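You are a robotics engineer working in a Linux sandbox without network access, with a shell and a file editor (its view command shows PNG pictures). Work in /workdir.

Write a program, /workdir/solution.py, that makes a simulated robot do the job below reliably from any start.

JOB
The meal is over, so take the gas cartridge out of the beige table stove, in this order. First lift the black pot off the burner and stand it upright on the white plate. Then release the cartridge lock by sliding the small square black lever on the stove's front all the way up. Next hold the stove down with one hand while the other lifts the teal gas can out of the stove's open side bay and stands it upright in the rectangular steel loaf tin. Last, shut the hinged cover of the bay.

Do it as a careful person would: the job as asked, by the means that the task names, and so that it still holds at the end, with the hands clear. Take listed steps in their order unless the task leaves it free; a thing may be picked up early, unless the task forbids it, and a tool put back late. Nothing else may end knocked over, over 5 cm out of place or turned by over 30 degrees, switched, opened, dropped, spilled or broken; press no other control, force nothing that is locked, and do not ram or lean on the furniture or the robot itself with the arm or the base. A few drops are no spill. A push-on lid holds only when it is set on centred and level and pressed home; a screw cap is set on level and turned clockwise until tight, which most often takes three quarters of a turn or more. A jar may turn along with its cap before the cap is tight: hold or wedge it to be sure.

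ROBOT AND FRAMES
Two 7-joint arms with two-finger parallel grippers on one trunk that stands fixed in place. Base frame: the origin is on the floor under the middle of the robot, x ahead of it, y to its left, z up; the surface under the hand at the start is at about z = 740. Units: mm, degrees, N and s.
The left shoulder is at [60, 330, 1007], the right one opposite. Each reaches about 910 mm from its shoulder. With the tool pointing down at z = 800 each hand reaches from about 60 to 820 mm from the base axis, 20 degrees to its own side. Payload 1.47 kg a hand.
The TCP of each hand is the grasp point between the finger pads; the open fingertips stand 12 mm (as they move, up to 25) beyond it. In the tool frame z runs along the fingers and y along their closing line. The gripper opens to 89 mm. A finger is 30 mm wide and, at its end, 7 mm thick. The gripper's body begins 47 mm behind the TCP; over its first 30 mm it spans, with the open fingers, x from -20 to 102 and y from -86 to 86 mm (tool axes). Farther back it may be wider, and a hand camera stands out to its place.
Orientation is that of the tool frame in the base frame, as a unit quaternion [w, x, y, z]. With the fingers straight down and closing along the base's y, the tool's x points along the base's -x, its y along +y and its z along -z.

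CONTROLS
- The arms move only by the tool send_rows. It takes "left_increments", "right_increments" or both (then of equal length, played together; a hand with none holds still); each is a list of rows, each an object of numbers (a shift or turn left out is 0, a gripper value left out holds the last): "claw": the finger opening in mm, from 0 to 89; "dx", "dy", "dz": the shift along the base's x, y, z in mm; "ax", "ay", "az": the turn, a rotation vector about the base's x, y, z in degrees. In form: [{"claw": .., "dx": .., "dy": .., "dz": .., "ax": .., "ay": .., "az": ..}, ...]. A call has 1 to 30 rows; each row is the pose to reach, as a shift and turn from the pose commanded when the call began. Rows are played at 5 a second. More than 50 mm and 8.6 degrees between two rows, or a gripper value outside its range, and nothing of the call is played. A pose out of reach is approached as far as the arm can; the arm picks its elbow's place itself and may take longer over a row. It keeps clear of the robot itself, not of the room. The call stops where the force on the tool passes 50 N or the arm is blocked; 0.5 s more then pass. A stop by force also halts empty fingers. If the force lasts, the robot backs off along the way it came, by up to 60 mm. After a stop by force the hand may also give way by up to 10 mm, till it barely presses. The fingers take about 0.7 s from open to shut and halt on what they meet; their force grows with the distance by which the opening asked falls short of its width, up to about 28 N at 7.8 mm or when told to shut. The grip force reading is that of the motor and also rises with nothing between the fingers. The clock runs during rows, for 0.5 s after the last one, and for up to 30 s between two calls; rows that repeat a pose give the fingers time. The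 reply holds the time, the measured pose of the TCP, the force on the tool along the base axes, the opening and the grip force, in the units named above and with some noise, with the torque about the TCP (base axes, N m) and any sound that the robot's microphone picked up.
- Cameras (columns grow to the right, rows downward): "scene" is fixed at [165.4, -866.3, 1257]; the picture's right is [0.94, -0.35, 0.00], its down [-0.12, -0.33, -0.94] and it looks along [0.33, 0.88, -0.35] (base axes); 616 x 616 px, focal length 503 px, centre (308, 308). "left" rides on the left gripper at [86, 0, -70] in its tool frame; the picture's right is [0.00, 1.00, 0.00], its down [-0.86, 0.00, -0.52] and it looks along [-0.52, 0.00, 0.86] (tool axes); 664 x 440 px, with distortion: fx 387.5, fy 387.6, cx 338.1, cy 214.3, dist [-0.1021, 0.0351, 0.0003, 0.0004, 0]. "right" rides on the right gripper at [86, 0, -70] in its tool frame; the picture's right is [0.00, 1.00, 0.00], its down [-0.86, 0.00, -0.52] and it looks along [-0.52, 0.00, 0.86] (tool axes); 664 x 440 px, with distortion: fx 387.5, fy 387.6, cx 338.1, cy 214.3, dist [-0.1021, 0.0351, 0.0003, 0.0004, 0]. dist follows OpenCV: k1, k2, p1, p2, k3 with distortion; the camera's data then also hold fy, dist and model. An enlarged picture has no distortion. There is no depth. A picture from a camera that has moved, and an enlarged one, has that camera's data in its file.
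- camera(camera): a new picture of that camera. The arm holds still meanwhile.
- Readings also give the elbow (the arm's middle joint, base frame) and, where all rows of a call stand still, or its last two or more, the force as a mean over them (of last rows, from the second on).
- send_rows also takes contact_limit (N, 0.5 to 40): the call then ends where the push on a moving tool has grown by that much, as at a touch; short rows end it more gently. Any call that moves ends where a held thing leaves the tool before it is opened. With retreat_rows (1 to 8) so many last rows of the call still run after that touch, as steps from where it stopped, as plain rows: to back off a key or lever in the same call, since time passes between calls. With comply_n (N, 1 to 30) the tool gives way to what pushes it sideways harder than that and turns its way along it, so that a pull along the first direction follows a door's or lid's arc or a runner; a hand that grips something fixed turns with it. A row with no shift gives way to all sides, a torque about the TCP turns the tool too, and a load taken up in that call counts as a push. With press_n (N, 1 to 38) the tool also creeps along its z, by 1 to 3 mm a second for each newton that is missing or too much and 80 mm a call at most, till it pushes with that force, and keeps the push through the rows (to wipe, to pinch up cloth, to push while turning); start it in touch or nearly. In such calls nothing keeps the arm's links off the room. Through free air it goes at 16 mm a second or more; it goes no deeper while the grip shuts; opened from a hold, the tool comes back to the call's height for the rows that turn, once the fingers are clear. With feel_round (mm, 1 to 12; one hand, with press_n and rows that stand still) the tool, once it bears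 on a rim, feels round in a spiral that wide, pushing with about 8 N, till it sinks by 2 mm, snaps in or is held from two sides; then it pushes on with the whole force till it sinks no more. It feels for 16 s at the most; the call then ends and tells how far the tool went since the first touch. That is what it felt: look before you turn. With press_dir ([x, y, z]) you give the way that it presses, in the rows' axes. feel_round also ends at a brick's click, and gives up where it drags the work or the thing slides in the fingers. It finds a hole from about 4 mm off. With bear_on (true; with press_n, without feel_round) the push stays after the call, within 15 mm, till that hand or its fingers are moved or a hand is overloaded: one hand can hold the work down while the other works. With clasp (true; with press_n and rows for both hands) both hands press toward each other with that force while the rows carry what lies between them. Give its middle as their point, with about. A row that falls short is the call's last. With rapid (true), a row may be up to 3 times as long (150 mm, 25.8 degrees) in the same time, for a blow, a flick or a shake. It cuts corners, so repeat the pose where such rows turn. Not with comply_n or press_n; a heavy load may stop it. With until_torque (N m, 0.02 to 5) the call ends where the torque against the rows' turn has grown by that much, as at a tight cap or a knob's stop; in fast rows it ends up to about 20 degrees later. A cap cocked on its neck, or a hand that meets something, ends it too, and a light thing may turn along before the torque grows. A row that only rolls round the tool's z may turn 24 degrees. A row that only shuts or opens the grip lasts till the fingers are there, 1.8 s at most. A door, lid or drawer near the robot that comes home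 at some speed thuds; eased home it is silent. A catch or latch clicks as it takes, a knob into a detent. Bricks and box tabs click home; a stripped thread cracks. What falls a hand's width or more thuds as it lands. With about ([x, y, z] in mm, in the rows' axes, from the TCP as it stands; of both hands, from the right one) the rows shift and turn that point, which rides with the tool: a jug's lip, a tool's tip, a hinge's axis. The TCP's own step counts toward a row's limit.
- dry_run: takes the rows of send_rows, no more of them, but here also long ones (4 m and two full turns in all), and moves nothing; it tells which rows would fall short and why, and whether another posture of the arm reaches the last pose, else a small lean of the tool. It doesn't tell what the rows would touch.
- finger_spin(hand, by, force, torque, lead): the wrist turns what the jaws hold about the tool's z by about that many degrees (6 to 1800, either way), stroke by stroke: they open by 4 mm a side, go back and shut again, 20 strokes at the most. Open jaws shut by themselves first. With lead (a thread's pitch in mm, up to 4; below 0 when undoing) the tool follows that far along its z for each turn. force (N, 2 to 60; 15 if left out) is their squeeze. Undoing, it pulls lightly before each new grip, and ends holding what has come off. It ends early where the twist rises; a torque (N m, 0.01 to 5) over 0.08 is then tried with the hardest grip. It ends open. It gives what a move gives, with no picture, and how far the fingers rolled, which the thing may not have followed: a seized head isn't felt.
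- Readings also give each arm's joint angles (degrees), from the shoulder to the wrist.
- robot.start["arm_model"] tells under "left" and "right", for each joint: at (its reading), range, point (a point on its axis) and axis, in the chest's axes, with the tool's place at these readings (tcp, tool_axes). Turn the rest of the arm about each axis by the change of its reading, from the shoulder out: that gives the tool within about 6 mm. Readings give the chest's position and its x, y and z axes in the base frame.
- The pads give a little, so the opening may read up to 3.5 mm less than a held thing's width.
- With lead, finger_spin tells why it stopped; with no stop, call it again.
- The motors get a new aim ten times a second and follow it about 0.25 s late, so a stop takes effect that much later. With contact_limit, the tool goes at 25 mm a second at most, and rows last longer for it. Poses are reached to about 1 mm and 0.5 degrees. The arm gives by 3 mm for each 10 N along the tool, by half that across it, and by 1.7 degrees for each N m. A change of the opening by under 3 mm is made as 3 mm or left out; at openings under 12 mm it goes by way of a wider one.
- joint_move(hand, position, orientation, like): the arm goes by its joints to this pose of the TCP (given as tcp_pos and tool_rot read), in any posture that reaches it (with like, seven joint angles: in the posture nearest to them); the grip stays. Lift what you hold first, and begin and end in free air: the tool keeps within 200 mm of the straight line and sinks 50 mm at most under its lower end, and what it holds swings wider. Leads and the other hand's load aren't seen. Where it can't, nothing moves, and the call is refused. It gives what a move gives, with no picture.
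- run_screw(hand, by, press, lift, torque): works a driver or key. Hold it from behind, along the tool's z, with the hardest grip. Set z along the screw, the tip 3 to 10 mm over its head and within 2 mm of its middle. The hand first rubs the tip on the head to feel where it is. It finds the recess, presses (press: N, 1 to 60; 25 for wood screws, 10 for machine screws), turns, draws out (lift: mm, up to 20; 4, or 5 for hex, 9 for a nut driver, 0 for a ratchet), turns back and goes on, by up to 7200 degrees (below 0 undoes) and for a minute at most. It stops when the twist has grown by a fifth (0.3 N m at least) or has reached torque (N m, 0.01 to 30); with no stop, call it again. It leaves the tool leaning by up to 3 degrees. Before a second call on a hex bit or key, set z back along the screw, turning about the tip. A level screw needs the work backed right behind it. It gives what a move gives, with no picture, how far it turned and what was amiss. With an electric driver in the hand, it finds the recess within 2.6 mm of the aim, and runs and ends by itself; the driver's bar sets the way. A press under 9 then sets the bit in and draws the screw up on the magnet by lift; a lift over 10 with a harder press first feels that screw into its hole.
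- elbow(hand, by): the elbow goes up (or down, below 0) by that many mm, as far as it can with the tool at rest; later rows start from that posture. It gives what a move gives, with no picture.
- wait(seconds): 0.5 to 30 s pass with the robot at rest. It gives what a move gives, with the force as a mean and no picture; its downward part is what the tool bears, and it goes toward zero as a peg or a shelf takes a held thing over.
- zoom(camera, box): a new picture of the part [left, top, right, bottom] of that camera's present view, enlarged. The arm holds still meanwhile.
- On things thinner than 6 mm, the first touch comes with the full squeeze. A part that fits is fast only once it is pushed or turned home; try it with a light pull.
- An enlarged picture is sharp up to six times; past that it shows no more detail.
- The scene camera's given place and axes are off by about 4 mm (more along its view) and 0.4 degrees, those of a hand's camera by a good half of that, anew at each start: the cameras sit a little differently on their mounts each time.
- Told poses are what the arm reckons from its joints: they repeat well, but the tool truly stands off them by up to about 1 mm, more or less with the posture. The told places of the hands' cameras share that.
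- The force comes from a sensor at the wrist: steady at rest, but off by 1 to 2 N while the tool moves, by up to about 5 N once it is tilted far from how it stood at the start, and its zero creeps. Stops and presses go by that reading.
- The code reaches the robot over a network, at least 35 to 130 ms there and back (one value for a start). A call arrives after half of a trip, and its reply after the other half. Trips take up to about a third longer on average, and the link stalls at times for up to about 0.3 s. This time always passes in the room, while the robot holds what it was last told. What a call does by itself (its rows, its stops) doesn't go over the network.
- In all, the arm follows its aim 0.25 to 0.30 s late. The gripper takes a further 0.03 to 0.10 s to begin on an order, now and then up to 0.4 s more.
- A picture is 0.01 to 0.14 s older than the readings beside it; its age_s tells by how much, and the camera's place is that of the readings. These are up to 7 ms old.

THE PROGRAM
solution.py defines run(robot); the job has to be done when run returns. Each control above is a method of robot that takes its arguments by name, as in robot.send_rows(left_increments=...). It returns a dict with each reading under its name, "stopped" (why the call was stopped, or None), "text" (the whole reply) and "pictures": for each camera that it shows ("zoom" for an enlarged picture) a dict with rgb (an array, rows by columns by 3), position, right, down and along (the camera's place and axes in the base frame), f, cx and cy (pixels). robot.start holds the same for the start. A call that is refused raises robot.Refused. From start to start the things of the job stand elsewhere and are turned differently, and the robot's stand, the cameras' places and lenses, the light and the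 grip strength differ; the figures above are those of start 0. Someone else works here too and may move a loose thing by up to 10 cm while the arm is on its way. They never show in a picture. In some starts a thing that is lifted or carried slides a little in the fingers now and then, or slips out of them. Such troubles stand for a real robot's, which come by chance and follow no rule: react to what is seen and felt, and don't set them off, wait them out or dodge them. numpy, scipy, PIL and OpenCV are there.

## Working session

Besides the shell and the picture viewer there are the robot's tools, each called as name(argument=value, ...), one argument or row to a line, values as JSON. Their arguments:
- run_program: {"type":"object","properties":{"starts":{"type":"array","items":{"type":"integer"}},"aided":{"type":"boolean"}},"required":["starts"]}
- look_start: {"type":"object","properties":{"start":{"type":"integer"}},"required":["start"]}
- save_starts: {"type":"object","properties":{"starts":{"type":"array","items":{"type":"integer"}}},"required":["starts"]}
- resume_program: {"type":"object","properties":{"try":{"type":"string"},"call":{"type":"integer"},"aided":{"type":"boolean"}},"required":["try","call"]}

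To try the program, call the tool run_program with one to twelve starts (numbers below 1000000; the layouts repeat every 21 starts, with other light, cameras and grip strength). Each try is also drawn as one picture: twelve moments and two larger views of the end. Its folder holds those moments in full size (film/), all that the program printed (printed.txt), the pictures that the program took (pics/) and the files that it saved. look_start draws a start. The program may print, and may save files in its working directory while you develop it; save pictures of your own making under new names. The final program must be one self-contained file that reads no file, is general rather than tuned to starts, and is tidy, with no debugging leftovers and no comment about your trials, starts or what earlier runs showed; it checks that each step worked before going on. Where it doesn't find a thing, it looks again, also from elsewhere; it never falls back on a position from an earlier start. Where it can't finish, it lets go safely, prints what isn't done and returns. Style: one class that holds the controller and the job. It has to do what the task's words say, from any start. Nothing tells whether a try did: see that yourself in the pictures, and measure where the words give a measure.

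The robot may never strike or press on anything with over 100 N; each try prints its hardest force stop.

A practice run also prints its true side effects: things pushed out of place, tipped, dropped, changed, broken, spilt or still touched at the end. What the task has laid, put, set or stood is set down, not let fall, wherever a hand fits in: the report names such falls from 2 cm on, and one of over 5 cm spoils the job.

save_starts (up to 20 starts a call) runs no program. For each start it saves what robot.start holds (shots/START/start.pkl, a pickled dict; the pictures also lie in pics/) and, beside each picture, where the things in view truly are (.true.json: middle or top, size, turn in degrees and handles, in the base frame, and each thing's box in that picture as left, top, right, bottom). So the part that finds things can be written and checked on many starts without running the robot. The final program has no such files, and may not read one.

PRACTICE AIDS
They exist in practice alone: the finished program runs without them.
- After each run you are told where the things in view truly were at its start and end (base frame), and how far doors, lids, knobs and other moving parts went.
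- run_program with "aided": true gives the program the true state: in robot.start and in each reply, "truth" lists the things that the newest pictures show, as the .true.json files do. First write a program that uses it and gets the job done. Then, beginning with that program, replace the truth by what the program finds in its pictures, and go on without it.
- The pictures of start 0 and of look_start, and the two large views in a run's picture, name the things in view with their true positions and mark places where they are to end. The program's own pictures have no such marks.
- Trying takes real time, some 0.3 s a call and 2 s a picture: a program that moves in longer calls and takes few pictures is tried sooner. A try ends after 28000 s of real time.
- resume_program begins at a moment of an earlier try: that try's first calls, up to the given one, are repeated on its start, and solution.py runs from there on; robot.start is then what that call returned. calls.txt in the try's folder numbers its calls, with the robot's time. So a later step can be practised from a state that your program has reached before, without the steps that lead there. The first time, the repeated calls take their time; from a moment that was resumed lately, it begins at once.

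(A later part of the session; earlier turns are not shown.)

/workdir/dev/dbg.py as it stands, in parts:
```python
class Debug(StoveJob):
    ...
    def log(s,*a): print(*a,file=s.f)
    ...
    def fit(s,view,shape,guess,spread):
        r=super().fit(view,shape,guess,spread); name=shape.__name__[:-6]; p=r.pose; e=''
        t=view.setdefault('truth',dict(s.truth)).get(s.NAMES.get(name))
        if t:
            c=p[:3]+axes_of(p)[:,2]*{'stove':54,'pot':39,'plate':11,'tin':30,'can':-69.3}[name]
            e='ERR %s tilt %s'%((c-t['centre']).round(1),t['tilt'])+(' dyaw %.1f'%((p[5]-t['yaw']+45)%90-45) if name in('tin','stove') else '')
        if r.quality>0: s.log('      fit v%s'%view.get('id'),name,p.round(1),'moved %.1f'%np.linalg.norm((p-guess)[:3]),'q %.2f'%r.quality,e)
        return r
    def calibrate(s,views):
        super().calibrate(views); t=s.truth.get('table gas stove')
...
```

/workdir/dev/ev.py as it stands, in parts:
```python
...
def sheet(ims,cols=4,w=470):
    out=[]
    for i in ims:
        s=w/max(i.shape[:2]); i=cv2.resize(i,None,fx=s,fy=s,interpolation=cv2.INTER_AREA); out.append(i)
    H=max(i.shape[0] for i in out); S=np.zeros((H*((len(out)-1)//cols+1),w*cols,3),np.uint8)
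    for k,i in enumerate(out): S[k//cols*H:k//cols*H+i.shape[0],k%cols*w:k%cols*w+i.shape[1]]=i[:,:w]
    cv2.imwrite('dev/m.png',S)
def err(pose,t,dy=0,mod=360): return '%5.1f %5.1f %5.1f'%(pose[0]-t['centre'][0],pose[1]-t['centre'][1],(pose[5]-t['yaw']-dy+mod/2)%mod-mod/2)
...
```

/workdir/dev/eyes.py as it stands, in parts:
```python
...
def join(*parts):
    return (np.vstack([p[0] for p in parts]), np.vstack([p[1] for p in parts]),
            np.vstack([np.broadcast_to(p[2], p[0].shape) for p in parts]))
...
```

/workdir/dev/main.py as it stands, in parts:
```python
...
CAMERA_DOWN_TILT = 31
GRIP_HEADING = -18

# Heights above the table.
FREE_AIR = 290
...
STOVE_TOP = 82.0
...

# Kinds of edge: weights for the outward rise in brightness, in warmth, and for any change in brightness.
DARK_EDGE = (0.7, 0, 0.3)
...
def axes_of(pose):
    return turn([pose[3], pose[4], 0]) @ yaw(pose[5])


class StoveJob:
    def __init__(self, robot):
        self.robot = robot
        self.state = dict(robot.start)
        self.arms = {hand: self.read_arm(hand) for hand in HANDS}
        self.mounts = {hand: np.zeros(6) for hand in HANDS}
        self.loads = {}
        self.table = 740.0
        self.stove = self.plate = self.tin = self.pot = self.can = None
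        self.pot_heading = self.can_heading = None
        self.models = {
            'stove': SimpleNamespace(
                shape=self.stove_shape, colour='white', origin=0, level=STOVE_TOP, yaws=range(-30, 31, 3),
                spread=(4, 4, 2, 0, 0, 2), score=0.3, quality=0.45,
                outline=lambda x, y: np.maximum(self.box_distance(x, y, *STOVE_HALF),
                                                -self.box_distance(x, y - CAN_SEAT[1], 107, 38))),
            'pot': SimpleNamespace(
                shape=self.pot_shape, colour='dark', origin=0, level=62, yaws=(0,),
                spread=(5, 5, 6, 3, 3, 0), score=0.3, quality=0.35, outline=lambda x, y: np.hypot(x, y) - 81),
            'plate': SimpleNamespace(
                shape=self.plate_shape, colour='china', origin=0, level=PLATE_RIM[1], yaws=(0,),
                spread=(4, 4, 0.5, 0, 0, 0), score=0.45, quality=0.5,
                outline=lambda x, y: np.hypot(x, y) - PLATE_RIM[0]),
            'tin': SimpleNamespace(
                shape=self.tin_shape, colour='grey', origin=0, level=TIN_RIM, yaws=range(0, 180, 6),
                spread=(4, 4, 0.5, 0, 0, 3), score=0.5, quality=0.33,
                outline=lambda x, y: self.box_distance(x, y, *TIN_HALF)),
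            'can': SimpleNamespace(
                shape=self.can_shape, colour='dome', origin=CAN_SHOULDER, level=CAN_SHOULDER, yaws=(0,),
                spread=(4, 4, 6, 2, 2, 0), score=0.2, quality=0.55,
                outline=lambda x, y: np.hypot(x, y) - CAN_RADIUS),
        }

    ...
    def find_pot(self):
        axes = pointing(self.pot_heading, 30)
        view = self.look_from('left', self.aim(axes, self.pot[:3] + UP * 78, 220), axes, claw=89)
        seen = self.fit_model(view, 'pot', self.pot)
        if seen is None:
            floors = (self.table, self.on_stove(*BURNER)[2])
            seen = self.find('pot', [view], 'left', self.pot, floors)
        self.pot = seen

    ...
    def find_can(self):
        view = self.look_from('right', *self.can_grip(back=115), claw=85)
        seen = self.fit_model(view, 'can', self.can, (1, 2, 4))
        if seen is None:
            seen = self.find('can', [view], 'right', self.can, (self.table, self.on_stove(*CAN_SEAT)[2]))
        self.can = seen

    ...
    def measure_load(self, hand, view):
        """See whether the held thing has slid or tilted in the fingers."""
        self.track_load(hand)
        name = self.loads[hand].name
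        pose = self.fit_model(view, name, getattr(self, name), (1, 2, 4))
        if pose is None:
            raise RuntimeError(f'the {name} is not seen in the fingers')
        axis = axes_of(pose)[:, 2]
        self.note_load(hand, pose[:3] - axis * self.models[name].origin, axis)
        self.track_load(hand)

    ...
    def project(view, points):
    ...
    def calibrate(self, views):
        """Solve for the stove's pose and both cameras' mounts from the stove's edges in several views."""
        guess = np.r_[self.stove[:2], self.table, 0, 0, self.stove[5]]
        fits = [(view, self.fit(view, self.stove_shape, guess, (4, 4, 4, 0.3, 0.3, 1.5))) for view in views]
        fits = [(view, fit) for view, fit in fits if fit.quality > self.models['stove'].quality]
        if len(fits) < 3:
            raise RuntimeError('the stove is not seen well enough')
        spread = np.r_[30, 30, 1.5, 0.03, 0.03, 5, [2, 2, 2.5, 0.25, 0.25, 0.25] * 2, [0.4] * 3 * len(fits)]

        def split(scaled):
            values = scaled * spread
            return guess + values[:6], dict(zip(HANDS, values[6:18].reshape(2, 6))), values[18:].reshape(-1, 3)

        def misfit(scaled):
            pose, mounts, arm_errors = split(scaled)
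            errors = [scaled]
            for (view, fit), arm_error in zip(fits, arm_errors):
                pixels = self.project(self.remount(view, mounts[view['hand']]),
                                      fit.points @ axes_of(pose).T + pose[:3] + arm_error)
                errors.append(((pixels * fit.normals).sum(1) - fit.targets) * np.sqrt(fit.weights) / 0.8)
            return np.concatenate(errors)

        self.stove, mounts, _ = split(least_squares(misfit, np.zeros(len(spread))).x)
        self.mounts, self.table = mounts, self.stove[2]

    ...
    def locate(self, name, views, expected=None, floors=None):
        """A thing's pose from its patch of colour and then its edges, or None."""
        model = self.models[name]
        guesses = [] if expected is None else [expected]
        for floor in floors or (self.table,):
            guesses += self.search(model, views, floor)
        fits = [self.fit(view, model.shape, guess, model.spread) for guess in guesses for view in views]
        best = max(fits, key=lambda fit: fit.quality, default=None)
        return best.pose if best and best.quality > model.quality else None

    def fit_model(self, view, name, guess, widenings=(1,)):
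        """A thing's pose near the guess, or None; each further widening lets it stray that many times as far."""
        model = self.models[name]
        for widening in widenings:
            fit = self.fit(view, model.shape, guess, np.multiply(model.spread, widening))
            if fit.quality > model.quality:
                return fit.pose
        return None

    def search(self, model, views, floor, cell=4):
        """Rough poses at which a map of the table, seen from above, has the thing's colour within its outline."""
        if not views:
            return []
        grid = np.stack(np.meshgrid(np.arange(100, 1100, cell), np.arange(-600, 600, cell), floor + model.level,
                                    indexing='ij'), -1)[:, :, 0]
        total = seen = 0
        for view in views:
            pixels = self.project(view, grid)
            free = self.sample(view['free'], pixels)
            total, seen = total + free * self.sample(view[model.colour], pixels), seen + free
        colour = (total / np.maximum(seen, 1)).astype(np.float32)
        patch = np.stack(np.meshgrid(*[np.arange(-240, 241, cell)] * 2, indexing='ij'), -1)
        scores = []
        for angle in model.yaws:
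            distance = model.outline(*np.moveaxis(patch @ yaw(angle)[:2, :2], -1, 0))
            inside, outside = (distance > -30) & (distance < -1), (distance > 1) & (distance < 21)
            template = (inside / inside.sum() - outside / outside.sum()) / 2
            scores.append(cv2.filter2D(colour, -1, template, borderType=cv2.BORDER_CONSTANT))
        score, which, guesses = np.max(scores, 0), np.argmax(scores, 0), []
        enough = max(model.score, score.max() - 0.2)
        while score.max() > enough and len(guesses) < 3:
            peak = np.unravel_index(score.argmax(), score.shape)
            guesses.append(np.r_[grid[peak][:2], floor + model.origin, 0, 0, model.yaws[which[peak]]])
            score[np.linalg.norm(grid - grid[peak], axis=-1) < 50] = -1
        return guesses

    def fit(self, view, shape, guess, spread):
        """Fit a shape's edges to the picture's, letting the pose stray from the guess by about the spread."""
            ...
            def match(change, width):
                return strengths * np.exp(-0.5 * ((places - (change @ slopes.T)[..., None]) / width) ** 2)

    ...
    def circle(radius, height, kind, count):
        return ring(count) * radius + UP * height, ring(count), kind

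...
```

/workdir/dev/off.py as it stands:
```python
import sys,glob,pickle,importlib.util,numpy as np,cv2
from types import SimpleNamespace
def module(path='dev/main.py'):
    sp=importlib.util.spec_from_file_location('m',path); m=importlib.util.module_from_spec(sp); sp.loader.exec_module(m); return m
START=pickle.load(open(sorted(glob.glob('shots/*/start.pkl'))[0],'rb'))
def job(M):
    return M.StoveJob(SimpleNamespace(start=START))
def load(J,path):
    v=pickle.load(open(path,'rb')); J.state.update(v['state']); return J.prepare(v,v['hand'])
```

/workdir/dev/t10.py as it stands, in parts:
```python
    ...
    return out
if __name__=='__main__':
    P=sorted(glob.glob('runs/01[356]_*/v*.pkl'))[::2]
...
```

View /workdir/runs/017_start202/film.png

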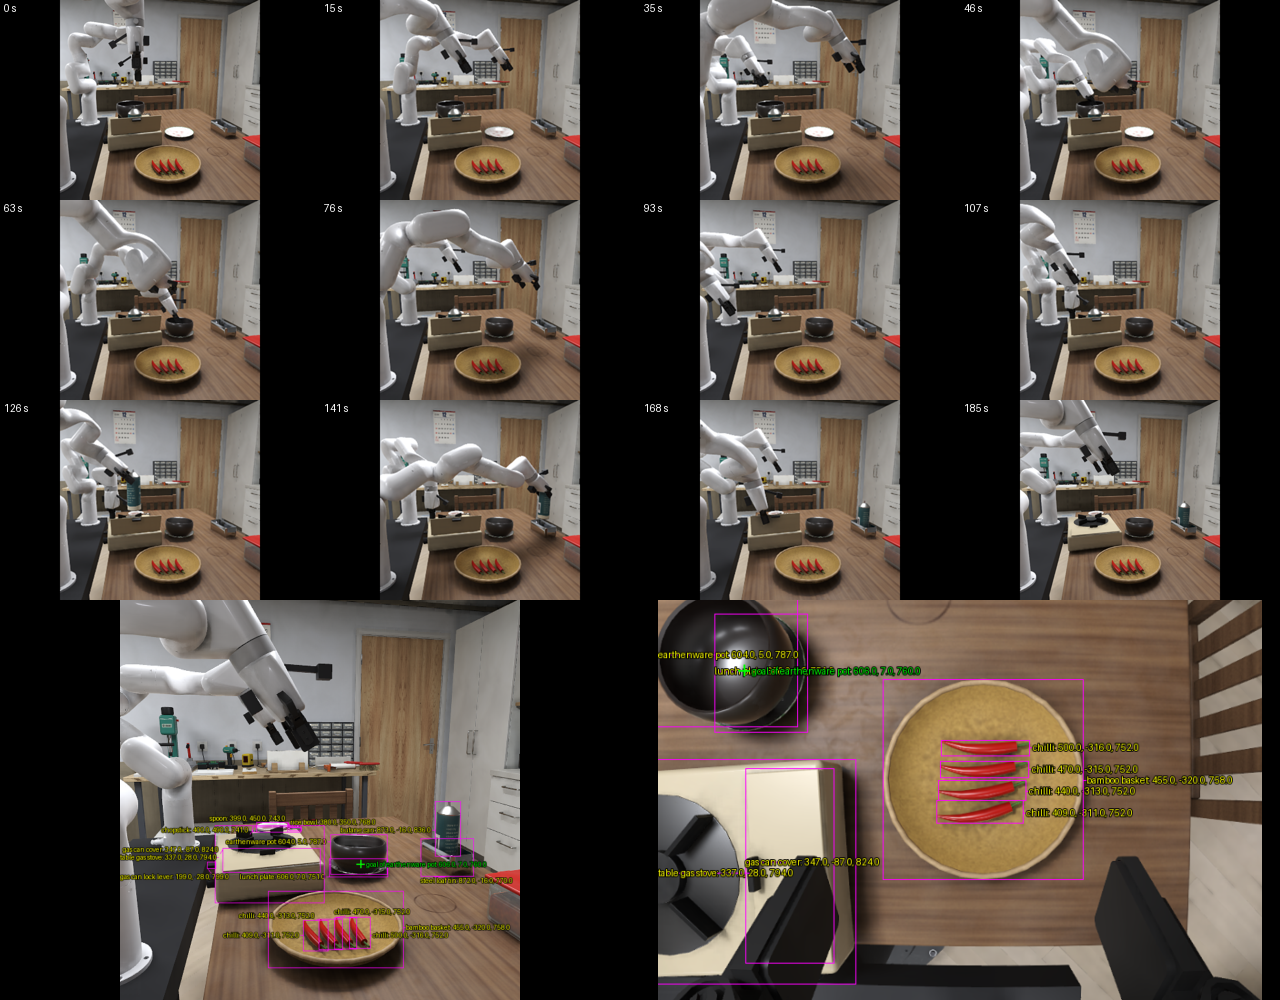

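```bash
cd /workdir; awk '/>grasp/&&/pot/{p=1} p{print} /== release_lock/{exit}' runs/017_start201/log.txt | cut -c1-170 | sed 's/ q \[.*\] / /'; echo; grep -h " can \[" runs/017_start206/log.txt runs/017_start208/log.txt runs/017_start201/log.txt runs/017_start200/log.txt | cut -c1-120
```

```text
 28  41.0 s:move_pot>grip_pot>grasp L [472.7, 163.6, 912.4] F [1.2, 2.9, 0.6] w 9.2 
 29  44.4 j:move_pot>find_plate>look_at_plate>travel R [662.0, -47.8, 1033.2] F [-0.1, 0.5, -0.4] w 88.8 
      fit v9 plate [778.7  91.6 739.7   0.    0.    0. ] moved 1.3 q 0.87 
 32  48.4 s:move_pot>lift_pot>go L [472.4, 162.6, 947.6] F [0.0, 0.4, -8.9] w 13.2 
 33  51.8 s:move_pot>place_pot>seat_pot>carry_pot>carry>go L [773.7, 163.6, 945.9] F [0.0, 0.2, -8.9] w 13.2 
      fit v10 pot [774.8  92.3 858.6   0.4   2.5   0. ] moved 23.5 q 0.34 
      fit v10 pot [782.3  97.7 850.7   6.6  -0.3   0. ] moved 32.0 q 0.60 
      fit v10 plate [778.2  91.5 739.7   0.    0.    0. ] moved 0.5 q 0.89 
 36  54.6 s:move_pot>place_pot>seat_pot>carry>go L [770.4, 168.8, 873.4] F [-0.3, 0.8, -7.6] w 18.0 
      fit v11 pot [775.6  95.6 768.5  -0.5   0.3   0. ] moved 18.7 q 0.31 
      fit v11 pot [773.1 116.5 760.6  18.2   2.    0. ] moved 36.9 q 0.60 
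      fit v11 plate [778.2  91.3 739.7   0.    0.    0. ] moved 0.2 q 0.87 
 39  57.5 s:move_pot>place_pot>seat_pot>carry>go L [771.7, 176.3, 861.0] F [0.0, 1.2, -6.1] w 19.6 
 40  59.2 s:move_pot>place_pot>seat_pot>lower>touch L [772.5, 177.7, 844.1] F [0.4, 0.4, -5.1] w 12.8 STOP stopped in row 2 (left hand): t
      fit v12 pot [776.2  94.  746.8   2.4   0.6   0. ] moved 7.5 q 0.59 
      fit v12 plate [777.1  89.8 739.7   0.    0.    0. ] moved 1.9 q 0.78 
 43  63.1 s:move_pot>place_pot>release L [773.0, 179.1, 844.4] F [-0.1, 1.1, -0.1] w 35.2 
 44  64.7 s:move_pot>place_pot>go L [763.7, 179.2, 953.8] F [0.4, 1.1, -0.1] w 35.2 
      fit v13 pot [775.4  95.5 747.1   3.4   1.3  -0. ] moved 1.7 q 0.67 
      fit v13 plate [777.   89.8 739.7   0.    0.    0. ] moved 0.1 q 0.82 
 47  67.3 s:move_pot>park>travel>go L [763.7, 179.6, 1029.9] F [0.1, 1.0, -0.4] w 35.2 
 48  69.6 j:move_pot>park>travel L [399.6, 300.3, 1119.3] F [0.5, 0.1, -0.5] w 35.2 
== release_lock 0

      fit v17 can [452.2 -16.8 911.9   0.4  -0.    0. ] moved 0.3 q 0.73 
      fit v18 can [451.9 -17.1 911.9   0.   -0.    0. ] moved 0.4 q 0.70 
      fit v19 can [452.  -17.  911.7  -0.1  -0.1   0. ] moved 0.2 q 0.55 
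      fit v20 can [ 452.1  -17.2 1090.3    0.2    0.2   -0. ] moved 0.4 q 0.69 
      fit v21 can [ 599.9 -197.1 1090.    -0.1    0.1    0. ] moved 0.6 q 0.67 
      fit v22 can [ 817.1 -142.   982.9   -0.1   -0.1    0. ] moved 9.7 q 0.64 
      fit v23 can [ 817.7 -141.2  903.7    0.1    0.1    0. ] moved 0.3 q 0.79 
      fit v17 can [441.4 -84.6 912.6   0.2   0.1   0. ] moved 0.2 q 0.72 
      fit v18 can [441.4 -84.8 912.3  -0.    0.    0. ] moved 0.4 q 0.75 
      fit v19 can [441.4 -84.7 912.2  -0.1  -0.1   0. ] moved 0.1 q 0.63 
      fit v20 can [ 434.7  -83.5 1080.5    0.1   -2.4    0. ] moved 12.2 q 0.20 
      fit v20 can [ 441.6  -84.5 1060.8   -5.1   -1.8    0. ] moved 29.8 q 0.53 
      fit v20 can [ 441.9  -85.1 1060.8   -0.5    0.5    0. ] moved 29.8 q 0.72 
      fit v21 can [ 538.4 -206.5 1085.1    0.9    0.     0. ] moved 4.6 q 0.72 
      fit v22 can [ 756.3 -151.4  991.9   -0.1   -0.     0. ] moved 0.2 q 0.70 
      fit v23 can [ 757.4 -150.6  904.3   -0.1    0.1    0. ] moved 0.4 q 0.82 
      fit v17 can [452.3 -66.8 913.    0.3   0.1   0. ] moved 0.4 q 0.67 
      fit v18 can [452.3 -66.9 912.7   0.   -0.    0. ] moved 0.3 q 0.69 
      fit v19 can [452.6 -67.3 912.5  -0.2  -0.1   0. ] moved 0.5 q 0.60 
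      fit v20 can [ 452.2  -67.4 1068.    -0.1   -0.     0. ] moved 22.7 q 0.64 
      fit v21 can [ 649.  -183.5 1085.9    0.2    0.    -0. ] moved 5.0 q 0.71 
      fit v22 can [ 868.2 -128.9  991.1    0.1   -0.2    0. ] moved 0.3 q 0.65 
      fit v23 can [ 868.1 -127.8  904.7    0.1    0.2    0. ] moved 0.4 q 0.74 
      fit v17 can [ 389.5 -100.6  912.4    0.5    0.2    0. ] moved 1.0 q 0.67 
      fit v18 can [ 389.7 -100.9  912.2    0.1    0.1    0. ] moved 0.4 q 0.69 
      fit v19 can [ 389.8 -100.9  912.1   -0.1    0.1    0. ] moved 0.2 q 0.65 
      fit v20 can [ 390.3 -100.7 1088.9    0.1   -0.1    0. ] moved 0.8 q 0.75 
      fit v21 can [ 430.7  -74.1 1089.5   -0.2   -0.3    0. ] moved 0.9 q 0.61 
      fit v22 can [615.6  52.9 991.4   0.2   0.4  -0. ] moved 0.2 q 0.62 
      fit v23 can [616.   52.9 903.7  -0.2   0.4   0. ] moved 0.8 q 0.82 
```

```bash
cd /workdir && cat > dev/show.py <<'E'
import sys; sys.path.insert(0,'dev')
from off import *
import re
M=module(); J=job(M)
def poses(d,k,name):
    return [np.array(m[1].split(),float) for m in re.finditer(r'fit v%d %s \[(.*?)\]'%(k,name),open(d+'/log.txt').read())]
def draw(d,k,name,pose=None,size=440):
    v=load(J,f'{d}/v{k:02d}.pkl'); m=J.models[name]
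    pose=poses(d,k,name)[-1] if pose is None else pose
    f=J.fit(v,m.shape,pose,m.spread); uv=J.project(v,f.points@M.axes_of(f.pose).T+f.pose[:3])
    c=(uv.min(0)+uv.max(0))/2; r=(uv.max(0)-uv.min(0)).max()/2+20; s=size/2/r
    im=v['rgb'][...,::-1].copy(); im[v['free']<.5]//=2
    im=cv2.warpAffine(im,np.array([[s,0,size/2-s*c[0]],[0,s,size/2-s*c[1]]]),(size,size),flags=cv2.INTER_CUBIC)
    for p,w in zip(uv,f.weights): cv2.circle(im,tuple(((p-c)*s+size/2).astype(int)),2,(0,int(255*w),int(255*(1-w))),-1)
    cv2.putText(im,'%s v%d %.2f'%(d[-3:],k,f.quality),(5,20),0,.6,(255,255,0),2); return im
if __name__=='__main__':
    A=[a.split(':') for a in sys.argv[1:]]
    ims=[draw(glob.glob('runs/'+a[0])[0],int(a[1]),a[2]) for a in A]
    while len(ims)%3: ims.append(ims[0]*0)
    cv2.imwrite('dev/m.png',np.vstack([np.hstack(ims[i:i+3]) for i in range(0,len(ims),3)]))
E
python3 dev/show.py '017*206:19:can' '017*201:19:can' '017*200:21:can' '017*201:10:pot' '017*201:11:pot' '017*205:4:tin' 2>&1 | tail -3 || true; grep -h " tin \[" runs/017_start205/log.txt runs/017_start206/log.txt runs/017_start203/log.txt | cut -c1-110
```

```text
    pose=poses(d,k,name)[-1] if pose is None else pose
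         ~~~~~~~~~~~~~~~^^^^
IndexError: list index out of range
      fit v3 tin [755.1 -90.3 739.6   0.    0.  151.9] moved 1.9 q 0.69 
      fit v7 tin [755.5 -94.9 739.7   0.    0.  151.8] moved 2.9 q 0.44 
      fit v14 tin [754.3 -92.7 739.2   0.    0.  152. ] moved 1.9 q 0.68 
      fit v21 tin [753.9 -92.9 739.    0.    0.  152.4] moved 0.5 q 0.84 
      fit v21 tin [753.6 -92.9 739.5   0.    0.  152.3] moved 2.6 q 0.83 
      fit v24 tin [754.1 -92.6 738.9   0.    0.  152.1] moved 0.3 q 0.83 
      fit v3 tin [ 818.8 -140.3  738.7    0.     0.    53.2] moved 1.3 q 0.80 
      fit v7 tin [ 818.2 -141.6  738.4    0.     0.    51.9] moved 2.5 q 0.47 
      fit v14 tin [ 817.5 -141.8  738.2    0.     0.    52.3] moved 2.8 q 0.45 
      fit v21 tin [ 818.4 -141.2  738.     0.     0.    51.7] moved 1.0 q 0.77 
      fit v21 tin [ 818.1 -141.3  738.5    0.     0.    51.8] moved 2.3 q 0.76 
      fit v24 tin [ 818.6 -141.3  737.9    0.     0.    52.1] moved 1.2 q 0.67 
      fit v7 tin [ 765.7 -260.9  738.7    0.     0.   108.7] moved 2.5 q 0.82 
      fit v3 tin [795.3 106.4 739.    0.    0.   88. ] moved 1.7 q 0.15 
      fit v7 tin [794.1 120.3 739.1   0.    0.   90.3] moved 12.5 q 0.10 
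      fit v14 tin [ 765.3 -260.7  738.     0.     0.   108.9] moved 1.8 q 0.56 
      fit v21 tin [ 764.5 -261.4  737.8    0.     0.   108.6] moved 1.1 q 0.65 
      fit v21 tin [ 763.5 -261.5  738.8    0.     0.   108.7] moved 1.6 q 0.63 
      fit v24 tin [ 766.4 -259.   737.9    0.     0.   109.7] moved 2.1 q 0.55 
```

```bash
cd /workdir && python3 dev/show.py '017*206:19:can' '017*201:19:can' '017*200:21:can' '017*201:10:pot' '017*201:11:pot' '017*206:14:tin'
```

```text
(no output)
```

View /workdir/dev/m.png

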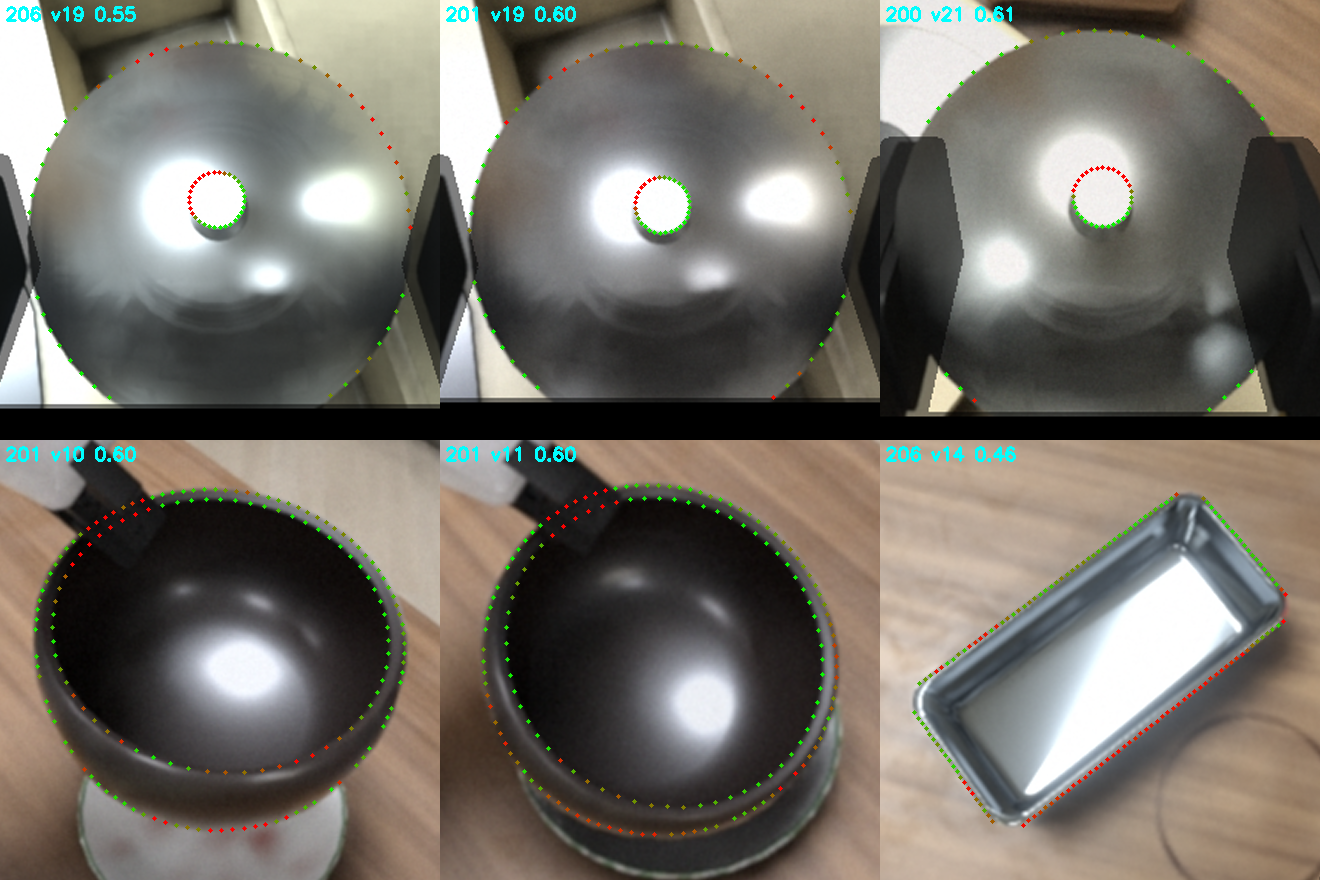

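```bash
cd /workdir && python3 - <<'E'
p='dev/main.py'; s=open(p).read()
def rep(a,b):
    global s
    assert s.count(a)==1,(s.count(a),a); s=s.replace(a,b)
rep("""        self.models = {
            'stove': SimpleNamespace(
                shape=self.stove_shape, colour='white', origin=0, level=STOVE_TOP, yaws=range(-30, 31, 3),
                spread=(4, 4, 2, 0, 0, 2), score=0.3, quality=0.45,""","""        # A thing is sought as a patch of its colour within its outline at its level, with at least the score.
        # Its edges then have to fit better than `near` at an expected place, or than `anywhere` in a search.
        self.models = {
            'stove': SimpleNamespace(
                shape=self.stove_shape, colour='white', origin=0, level=STOVE_TOP, yaws=range(-30, 31, 3),
                spread=(4, 4, 2, 0, 0, 2), score=0.3, near=0.45, anywhere=0.45,""")
rep("""                spread=(5, 5, 6, 3, 3, 0), score=0.3, quality=0.35, outline=lambda x, y: np.hypot(x, y) - 81),""",
"""                spread=(5, 5, 6, 3, 3, 0), score=0.3, near=0.35, anywhere=0.38,
                outline=lambda x, y: np.hypot(x, y) - 81),""")
rep("score=0.45, quality=0.5,","score=0.45, near=0.5, anywhere=0.5,")
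rep("score=0.5, quality=0.33,","score=0.5, near=0.3, anywhere=0.33,")
rep("score=0.2, quality=0.55,","score=0.2, near=0.43, anywhere=0.55,")
rep("fit.quality > self.models['stove'].quality]","fit.quality > self.models['stove'].near]")
rep("best.quality > model.quality else None","best.quality > model.anywhere else None")
rep("""        \"\"\"A thing's pose near the guess, or None; each further widening lets it stray that many times as far.\"\"\"
        model = self.models[name]
        for widening in widenings:
            fit = self.fit(view, model.shape, guess, np.multiply(model.spread, widening))
            if fit.quality > model.quality:
                return fit.pose
        return None
""","""        \"\"\"A thing's pose near the guess, or None; a widening lets it stray that many times as far.\"\"\"
        model = self.models[name]
        fits = {widening: self.fit(view, model.shape, guess, np.multiply(model.spread, widening))
                for widening in widenings}
        best = fits[max(fits, key=lambda widening: fits[widening].quality - 0.02 * widening)]
        return best.pose if best.quality > model.near else None
""")
rep("""        seen = self.fit_model(view, 'pot', self.pot)
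        if seen is None:
            floors""","""        seen = self.fit_model(view, 'pot', self.pot, WIDELY)
        if seen is None:
            floors""")
rep("self.fit_model(view, 'can', self.can, (1, 2, 4))","self.fit_model(view, 'can', self.can, WIDELY)")
rep("getattr(self, name), (1, 2, 4))","getattr(self, name), WIDELY)")
rep("""GRIP_HEADING = -18
""","""GRIP_HEADING = -18
WIDELY = (1, 2, 4)
""")
open(p,'w').write(s)
E
cat > dev/t11.py <<'E'
# robustness of the held-load fit to slides: true pose = logged final pose; guess = displaced
import sys; sys.path.insert(0,'dev')
from off import *
import re,time
from multiprocessing import Pool
M=module(); J=job(M)
def cases():
    out=[]
    for d in sorted(glob.glob('runs/017_*')):
        hold=None; last={}
        for l in open(d+'/log.txt'):
            if '>grasp' in l: hold='pot' if 'pot' in l else 'can'
            if '>release' in l: hold=None
            m=re.match(r'\s+fit v(\d+) (\w+) \[(.*)\] moved',l)
            if m and m[2]==hold: last[int(m[1])]=(hold,np.array(m[3].split(),float))
        out+=[(d,k,n,p) for k,(n,p) in last.items()]
    return out
def one(c):
    d,k,n,p=c; v=load(J,f'{d}/v{k:02d}.pkl'); r=np.random.default_rng(k); res=[]
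    for dz,lean in((0,0),(20,5),(40,12),(55,5)):
        a=r.uniform(0,6.28); L=lean if n=='pot' else lean/4
        g=p+np.r_[-np.sin(a)*L*1.1*(n=='pot'),np.cos(a)*L*1.1*(n=='pot'),dz,-L*np.cos(a),-L*np.sin(a),0]
        t=time.process_time(); f=J.fit_model(v,n,g,M.WIDELY); t=time.process_time()-t
        res.append((np.nan,np.nan,t) if f is None else (np.linalg.norm((f-p)[:3]),np.hypot(*(f-p)[3:5]),t))
    return n,res
if __name__=='__main__':
    with Pool() as pool: R=pool.map(one,cases())
    np.set_printoptions(precision=1,suppress=True)
    for n in('pot','can'):
        A=np.array([r for m,r in R if m==n]); print(n,len(A),'time',A[...,2].mean())
        for i in range(4): print('  miss',np.isnan(A[:,i,0]).sum(),'pos',np.nanpercentile(A[:,i,0],[50,90,100]),'lean',np.nanpercentile(A[:,i,1],[50,90,100]))
E
OMP_NUM_THREADS=1 python3 dev/t11.py
```

```text
pot 36 time 0.26986666576388896
  miss 0 pos [0.3 0.7 1.3] lean [0.1 0.4 1.1]
  miss 0 pos [1.  2.6 3.2] lean [0.4 0.9 1.6]
  miss 7 pos [ 3.6 15.9 16.9] lean [ 1.1 18.4 19.9]
  miss 11 pos [ 7.4 21.7 30.9] lean [ 3.3  7.9 13.4]
can 36 time 0.1457376758541665
  miss 0 pos [0.1 0.1 0.1] lean [0.  0.1 0.1]
  miss 0 pos [0.1 0.1 0.2] lean [0.1 0.1 0.2]
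  miss 27 pos [0.1 0.9 1.4] lean [0.1 4.9 9.9]
  miss 36 pos [nan nan nan] lean [nan nan nan]
numpy/lib/_nanfunctions_impl.py:1406: RuntimeWarning: All-NaN slice encountered
  return _nanquantile_unchecked(
```

```bash
cd /workdir && cat > dev/t12.py <<'E'
import sys; sys.path.insert(0,'dev')
from t11 import *
V={'cur':[(0,1),(0,2),(0,4)],'a':[(0,1),(15,2),(30,2),(45,2)],'b':[(0,1),(10,2),(20,2),(30,2),(40,2),(50,2)],'c':[(0,1),(12,3),(30,3),(48,3)],'d':[(0,1),(12,2.5),(24,2.5),(36,2.5),(48,2.5)]}
def one(c):
    d,k,n,p=c; v=load(J,f'{d}/v{k:02d}.pkl'); r=np.random.default_rng(k+int(d[-3:])); res=[]; m=J.models[n]
    for dz,lean in((0,0),(8,3),(22,18),(38,10),(52,5)):
        a=r.uniform(0,6.28); L=lean if n=='pot' else lean/4
        g=p+np.r_[-np.sin(a)*L*1.1*(n=='pot'),np.cos(a)*L*1.1*(n=='pot'),dz,-L*np.cos(a),-L*np.sin(a),0]; row=[]
        for name,T in V.items():
            F=[(J.fit(v,m.shape,g-np.r_[0,0,s,0,0,0],np.multiply(m.spread,w)),w) for s,w in T]
            f=max(F,key=lambda e:e[0].quality-.02*e[1])[0]
            row.append((np.nan,np.nan) if f.quality<m.near else (np.linalg.norm((f.pose-p)[:3]),np.hypot(*(f.pose-p)[3:5])))
        res.append(row)
    return n,res
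if __name__=='__main__':
    with Pool() as pool: R=pool.map(one,cases())
    for n in('pot','can'):
        A=np.array([r for m,r in R if m==n]); print(n,len(A))
        for j,name in enumerate(V): print('  ',name,' | '.join('miss %d bad %d p90 %.1f/%.1f'%(np.isnan(A[:,i,j,0]).sum(),((A[:,i,j,0]>6)|(A[:,i,j,1]>4)).sum(),*np.nanpercentile(A[:,i,j],90,axis=0)) for i in range(5)))
E
OMP_NUM_THREADS=1 python3 dev/t12.py 2>/dev/null
```

```text
pot 36
   cur miss 0 bad 0 p90 0.7/0.4 | miss 0 bad 0 p90 1.2/0.5 | miss 7 bad 17 p90 21.1/18.2 | miss 2 bad 3 p90 4.1/3.3 | miss 5 bad 5 p90 15.1/5.9
   a miss 0 bad 0 p90 0.7/0.4 | miss 0 bad 0 p90 1.2/0.5 | miss 4 bad 13 p90 18.8/14.9 | miss 0 bad 0 p90 1.3/0.6 | miss 0 bad 1 p90 1.3/0.5
   b miss 0 bad 0 p90 0.7/0.4 | miss 0 bad 0 p90 1.2/0.5 | miss 5 bad 14 p90 17.3/14.4 | miss 0 bad 1 p90 1.3/0.5 | miss 0 bad 1 p90 1.0/0.5
   c miss 0 bad 0 p90 0.7/0.4 | miss 0 bad 0 p90 1.2/0.5 | miss 2 bad 7 p90 14.7/9.8 | miss 0 bad 1 p90 1.3/0.6 | miss 0 bad 1 p90 1.1/0.5
   d miss 0 bad 0 p90 0.7/0.4 | miss 0 bad 0 p90 1.2/0.5 | miss 0 bad 12 p90 19.1/6.9 | miss 0 bad 1 p90 1.3/0.5 | miss 0 bad 0 p90 0.9/0.4
can 36
   cur miss 0 bad 0 p90 0.1/0.1 | miss 0 bad 0 p90 0.1/0.1 | miss 1 bad 9 p90 0.9/4.2 | miss 27 bad 2 p90 1.5/5.0 | miss 35 bad 0 p90 0.1/0.1
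   a miss 0 bad 0 p90 0.1/0.1 | miss 0 bad 0 p90 0.1/0.1 | miss 0 bad 1 p90 0.1/0.1 | miss 0 bad 0 p90 0.1/0.1 | miss 0 bad 0 p90 0.1/0.1
   b miss 0 bad 0 p90 0.1/0.1 | miss 0 bad 0 p90 0.1/0.1 | miss 0 bad 0 p90 0.1/0.1 | miss 0 bad 1 p90 0.1/0.1 | miss 0 bad 0 p90 0.1/0.1
   c miss 0 bad 0 p90 0.1/0.1 | miss 0 bad 0 p90 0.1/0.1 | miss 1 bad 4 p90 1.0/3.0 | miss 0 bad 2 p90 0.1/0.1 | miss 0 bad 4 p90 0.8/4.0
   d miss 0 bad 0 p90 0.1/0.1 | miss 0 bad 0 p90 0.1/0.1 | miss 0 bad 0 p90 0.1/0.1 | miss 0 bad 0 p90 0.1/0.1 | miss 0 bad 1 p90 0.1/0.1
```

```bash
cd /workdir && python3 - <<'E'
s=open('dev/t12.py').read()
s=s.replace("V={'cur'","V={'a':[(0,1),(15,2),(30,2),(45,2)],'d':[(0,1),(12,2.5),(24,2.5),(36,2.5),(48,2.5)],'e':[(0,2),(12,2),(24,2),(36,2),(48,2)]}\nW={'cur'")
s=s.replace("            f=max(F,key=lambda e:e[0].quality-.02*e[1])[0]\n","""            f=max(F,key=lambda e:e[0].quality-.02*e[1])[0]
            for w in(2,1):
                f=max([f,J.fit(v,m.shape,f.pose,np.multiply(m.spread,w))],key=lambda f:f.quality)
""")
open('dev/t13.py','w').write(s)
E
OMP_NUM_THREADS=1 python3 dev/t13.py 2>/dev/null
```

```text
pot 36
   a miss 0 bad 0 p90 0.8/0.4 | miss 0 bad 0 p90 1.2/0.5 | miss 0 bad 6 p90 11.9/14.1 | miss 0 bad 0 p90 1.1/0.5 | miss 0 bad 1 p90 1.1/0.5
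   d miss 0 bad 0 p90 0.8/0.4 | miss 0 bad 0 p90 1.2/0.5 | miss 0 bad 2 p90 1.5/0.8 | miss 0 bad 0 p90 0.8/0.4 | miss 0 bad 0 p90 1.0/0.4
   e miss 0 bad 0 p90 1.0/0.5 | miss 0 bad 0 p90 0.9/0.5 | miss 0 bad 5 p90 16.6/13.3 | miss 0 bad 0 p90 1.0/0.5 | miss 0 bad 0 p90 0.8/0.4
can 36
   a miss 0 bad 0 p90 0.1/0.1 | miss 0 bad 0 p90 0.1/0.1 | miss 0 bad 1 p90 0.1/0.1 | miss 0 bad 0 p90 0.1/0.1 | miss 0 bad 0 p90 0.1/0.1
   d miss 0 bad 0 p90 0.1/0.1 | miss 0 bad 0 p90 0.1/0.1 | miss 0 bad 0 p90 0.1/0.1 | miss 0 bad 0 p90 0.1/0.1 | miss 0 bad 1 p90 0.1/0.1
   e miss 0 bad 0 p90 0.1/0.1 | miss 0 bad 0 p90 0.1/0.1 | miss 0 bad 0 p90 0.1/0.1 | miss 0 bad 0 p90 0.1/0.1 | miss 0 bad 0 p90 0.1/0.1
```

```bash
cd /workdir && python3 - <<'E'
p='dev/main.py'; s=open(p).read()
def rep(a,b):
    global s
    assert s.count(a)==1,(s.count(a),a); s=s.replace(a,b)
i=s.index("    def fit_model("); j=s.index("    def search(")
s=s[:i]+'''    def fit_model(self, view, name, guess, shifts=()):
        """A thing's pose near the guess, or None; it is also tried, more loosely, at these shifts from the guess."""
        model = self.models[name]
        best = self.fit(view, model.shape, guess, model.spread)
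        for shift in shifts:
            pose = guess + np.r_[shift, 0, 0, 0]
            for looseness in (2.5, 1.5):
                fit = self.fit(view, model.shape, pose, np.multiply(model.spread, looseness))
                pose = fit.pose
            if fit.quality > best.quality + 0.03:
                best = fit
        return best.pose if best.quality > model.near else None

'''+s[j:]
rep("WIDELY = (1, 2, 4)\n","")
rep("""# Kinds of edge""","""# Where else a thing may be when it has slid in the fingers, or has been nudged.
SLID = ((0, 0, -12), (0, 0, -24), (0, 0, -36), (0, 0, -48))
NUDGED = ((18, 0, 0), (-18, 0, 0), (0, 18, 0), (0, -18, 0))

# Kinds of edge""")
rep("'pot', self.pot, WIDELY)","'pot', self.pot, NUDGED)")
rep("'can', self.can, WIDELY)","'can', self.can, NUDGED)")
rep("getattr(self, name), WIDELY)","getattr(self, name), SLID)")
open(p,'w').write(s)
s=open('dev/t11.py').read().replace('M.WIDELY','M.SLID').replace("((0,0),(20,5),(40,12),(55,5))","((0,0),(22,18),(38,10),(55,5))"); open('dev/t11.py','w').write(s)
# debug log: only the outcome of fit_model, and fits made outside it
s=open('dev/dbg.py').read()
s=s.replace("""        r=super().fit(view,shape,guess,spread); name=""","""        r=super().fit(view,shape,guess,spread)
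        if getattr(s,'tried',None) is not None: s.tried.append(r); return r
        return s.report(view,shape,guess,r)
    def fit_model(s,view,name,guess,shifts=()):
        s.tried=[]; p=super().fit_model(view,name,guess,shifts); T,s.tried=s.tried,None
        s.report(view,s.models[name].shape,guess,next((r for r in T if r.pose is p),None) or max(T,key=lambda r:r.quality)); return p
    def report(s,view,shape,guess,r):
        name=""")
open('dev/dbg.py','w').write(s)
E
OMP_NUM_THREADS=1 python3 dev/t11.py 2>/dev/null; sed -n '/def fit(/,/def calibrate/p' dev/dbg.py | head -14
```

```text
pot 36 time 0.8611579701875002
  miss 0 pos [0.3 0.7 1.3] lean [0.1 0.4 1.1]
  miss 0 pos [0.5 1.3 2.3] lean [0.3 0.8 1.6]
  miss 0 pos [ 0.5  4.3 22.4] lean [ 0.3  3.5 13.6]
  miss 0 pos [0.5 1.1 1.4] lean [0.3 0.6 1. ]
can 36 time 0.45223220656249974
  miss 0 pos [0.1 0.1 0.1] lean [0.  0.1 0.1]
  miss 0 pos [0.1 0.1 1.5] lean [0.  0.1 9.7]
  miss 0 pos [0.1 0.1 0.1] lean [0.  0.1 0.1]
  miss 0 pos [0.1 0.1 0.1] lean [0.  0.1 0.1]
    def fit(s,view,shape,guess,spread):
        r=super().fit(view,shape,guess,spread)
        if getattr(s,'tried',None) is not None: s.tried.append(r); return r
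        return s.report(view,shape,guess,r)
    def fit_model(s,view,name,guess,shifts=()):
        s.tried=[]; p=super().fit_model(view,name,guess,shifts); T,s.tried=s.tried,None
        s.report(view,s.models[name].shape,guess,next((r for r in T if r.pose is p),None) or max(T,key=lambda r:r.quality)); return p
    def report(s,view,shape,guess,r):
        name=shape.__name__[:-6]; p=r.pose; e=''
        t=view.setdefault('truth',dict(s.truth)).get(s.NAMES.get(name))
        if t:
            c=p[:3]+axes_of(p)[:,2]*{'stove':54,'pot':39,'plate':11,'tin':30,'can':-69.3}[name]
            e='ERR %s tilt %s'%((c-t['centre']).round(1),t['tilt'])+(' dyaw %.1f'%((p[5]-t['yaw']+45)%90-45) if name in('tin','stove') else '')
        if r.quality>0: s.log('      fit v%s'%view.get('id'),name,p.round(1),'moved %.1f'%np.linalg.norm((p-guess)[:3]),'q %.2f'%r.quality,e)
```

```bash
cd /workdir && sed -i 's/spread=(4, 4, 6, 2, 2, 0), score=0.2/spread=(4, 4, 6, 1.5, 1.5, 0), score=0.2/' dev/main.py && sed -i 's/^POT=.*/POT={101:(1,.55),103:(1,1)}/; s/^CAN=.*/CAN={100:(1,.3),101:(1,1),102:(1,.6),103:(6,1),104:(5,1),105:(7,.5)}/' dev/faults.py && cat dev/main.py dev/dbg.py dev/faults.py > solution.py && python3 -c "import solution"
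```

```text
(no output)
```

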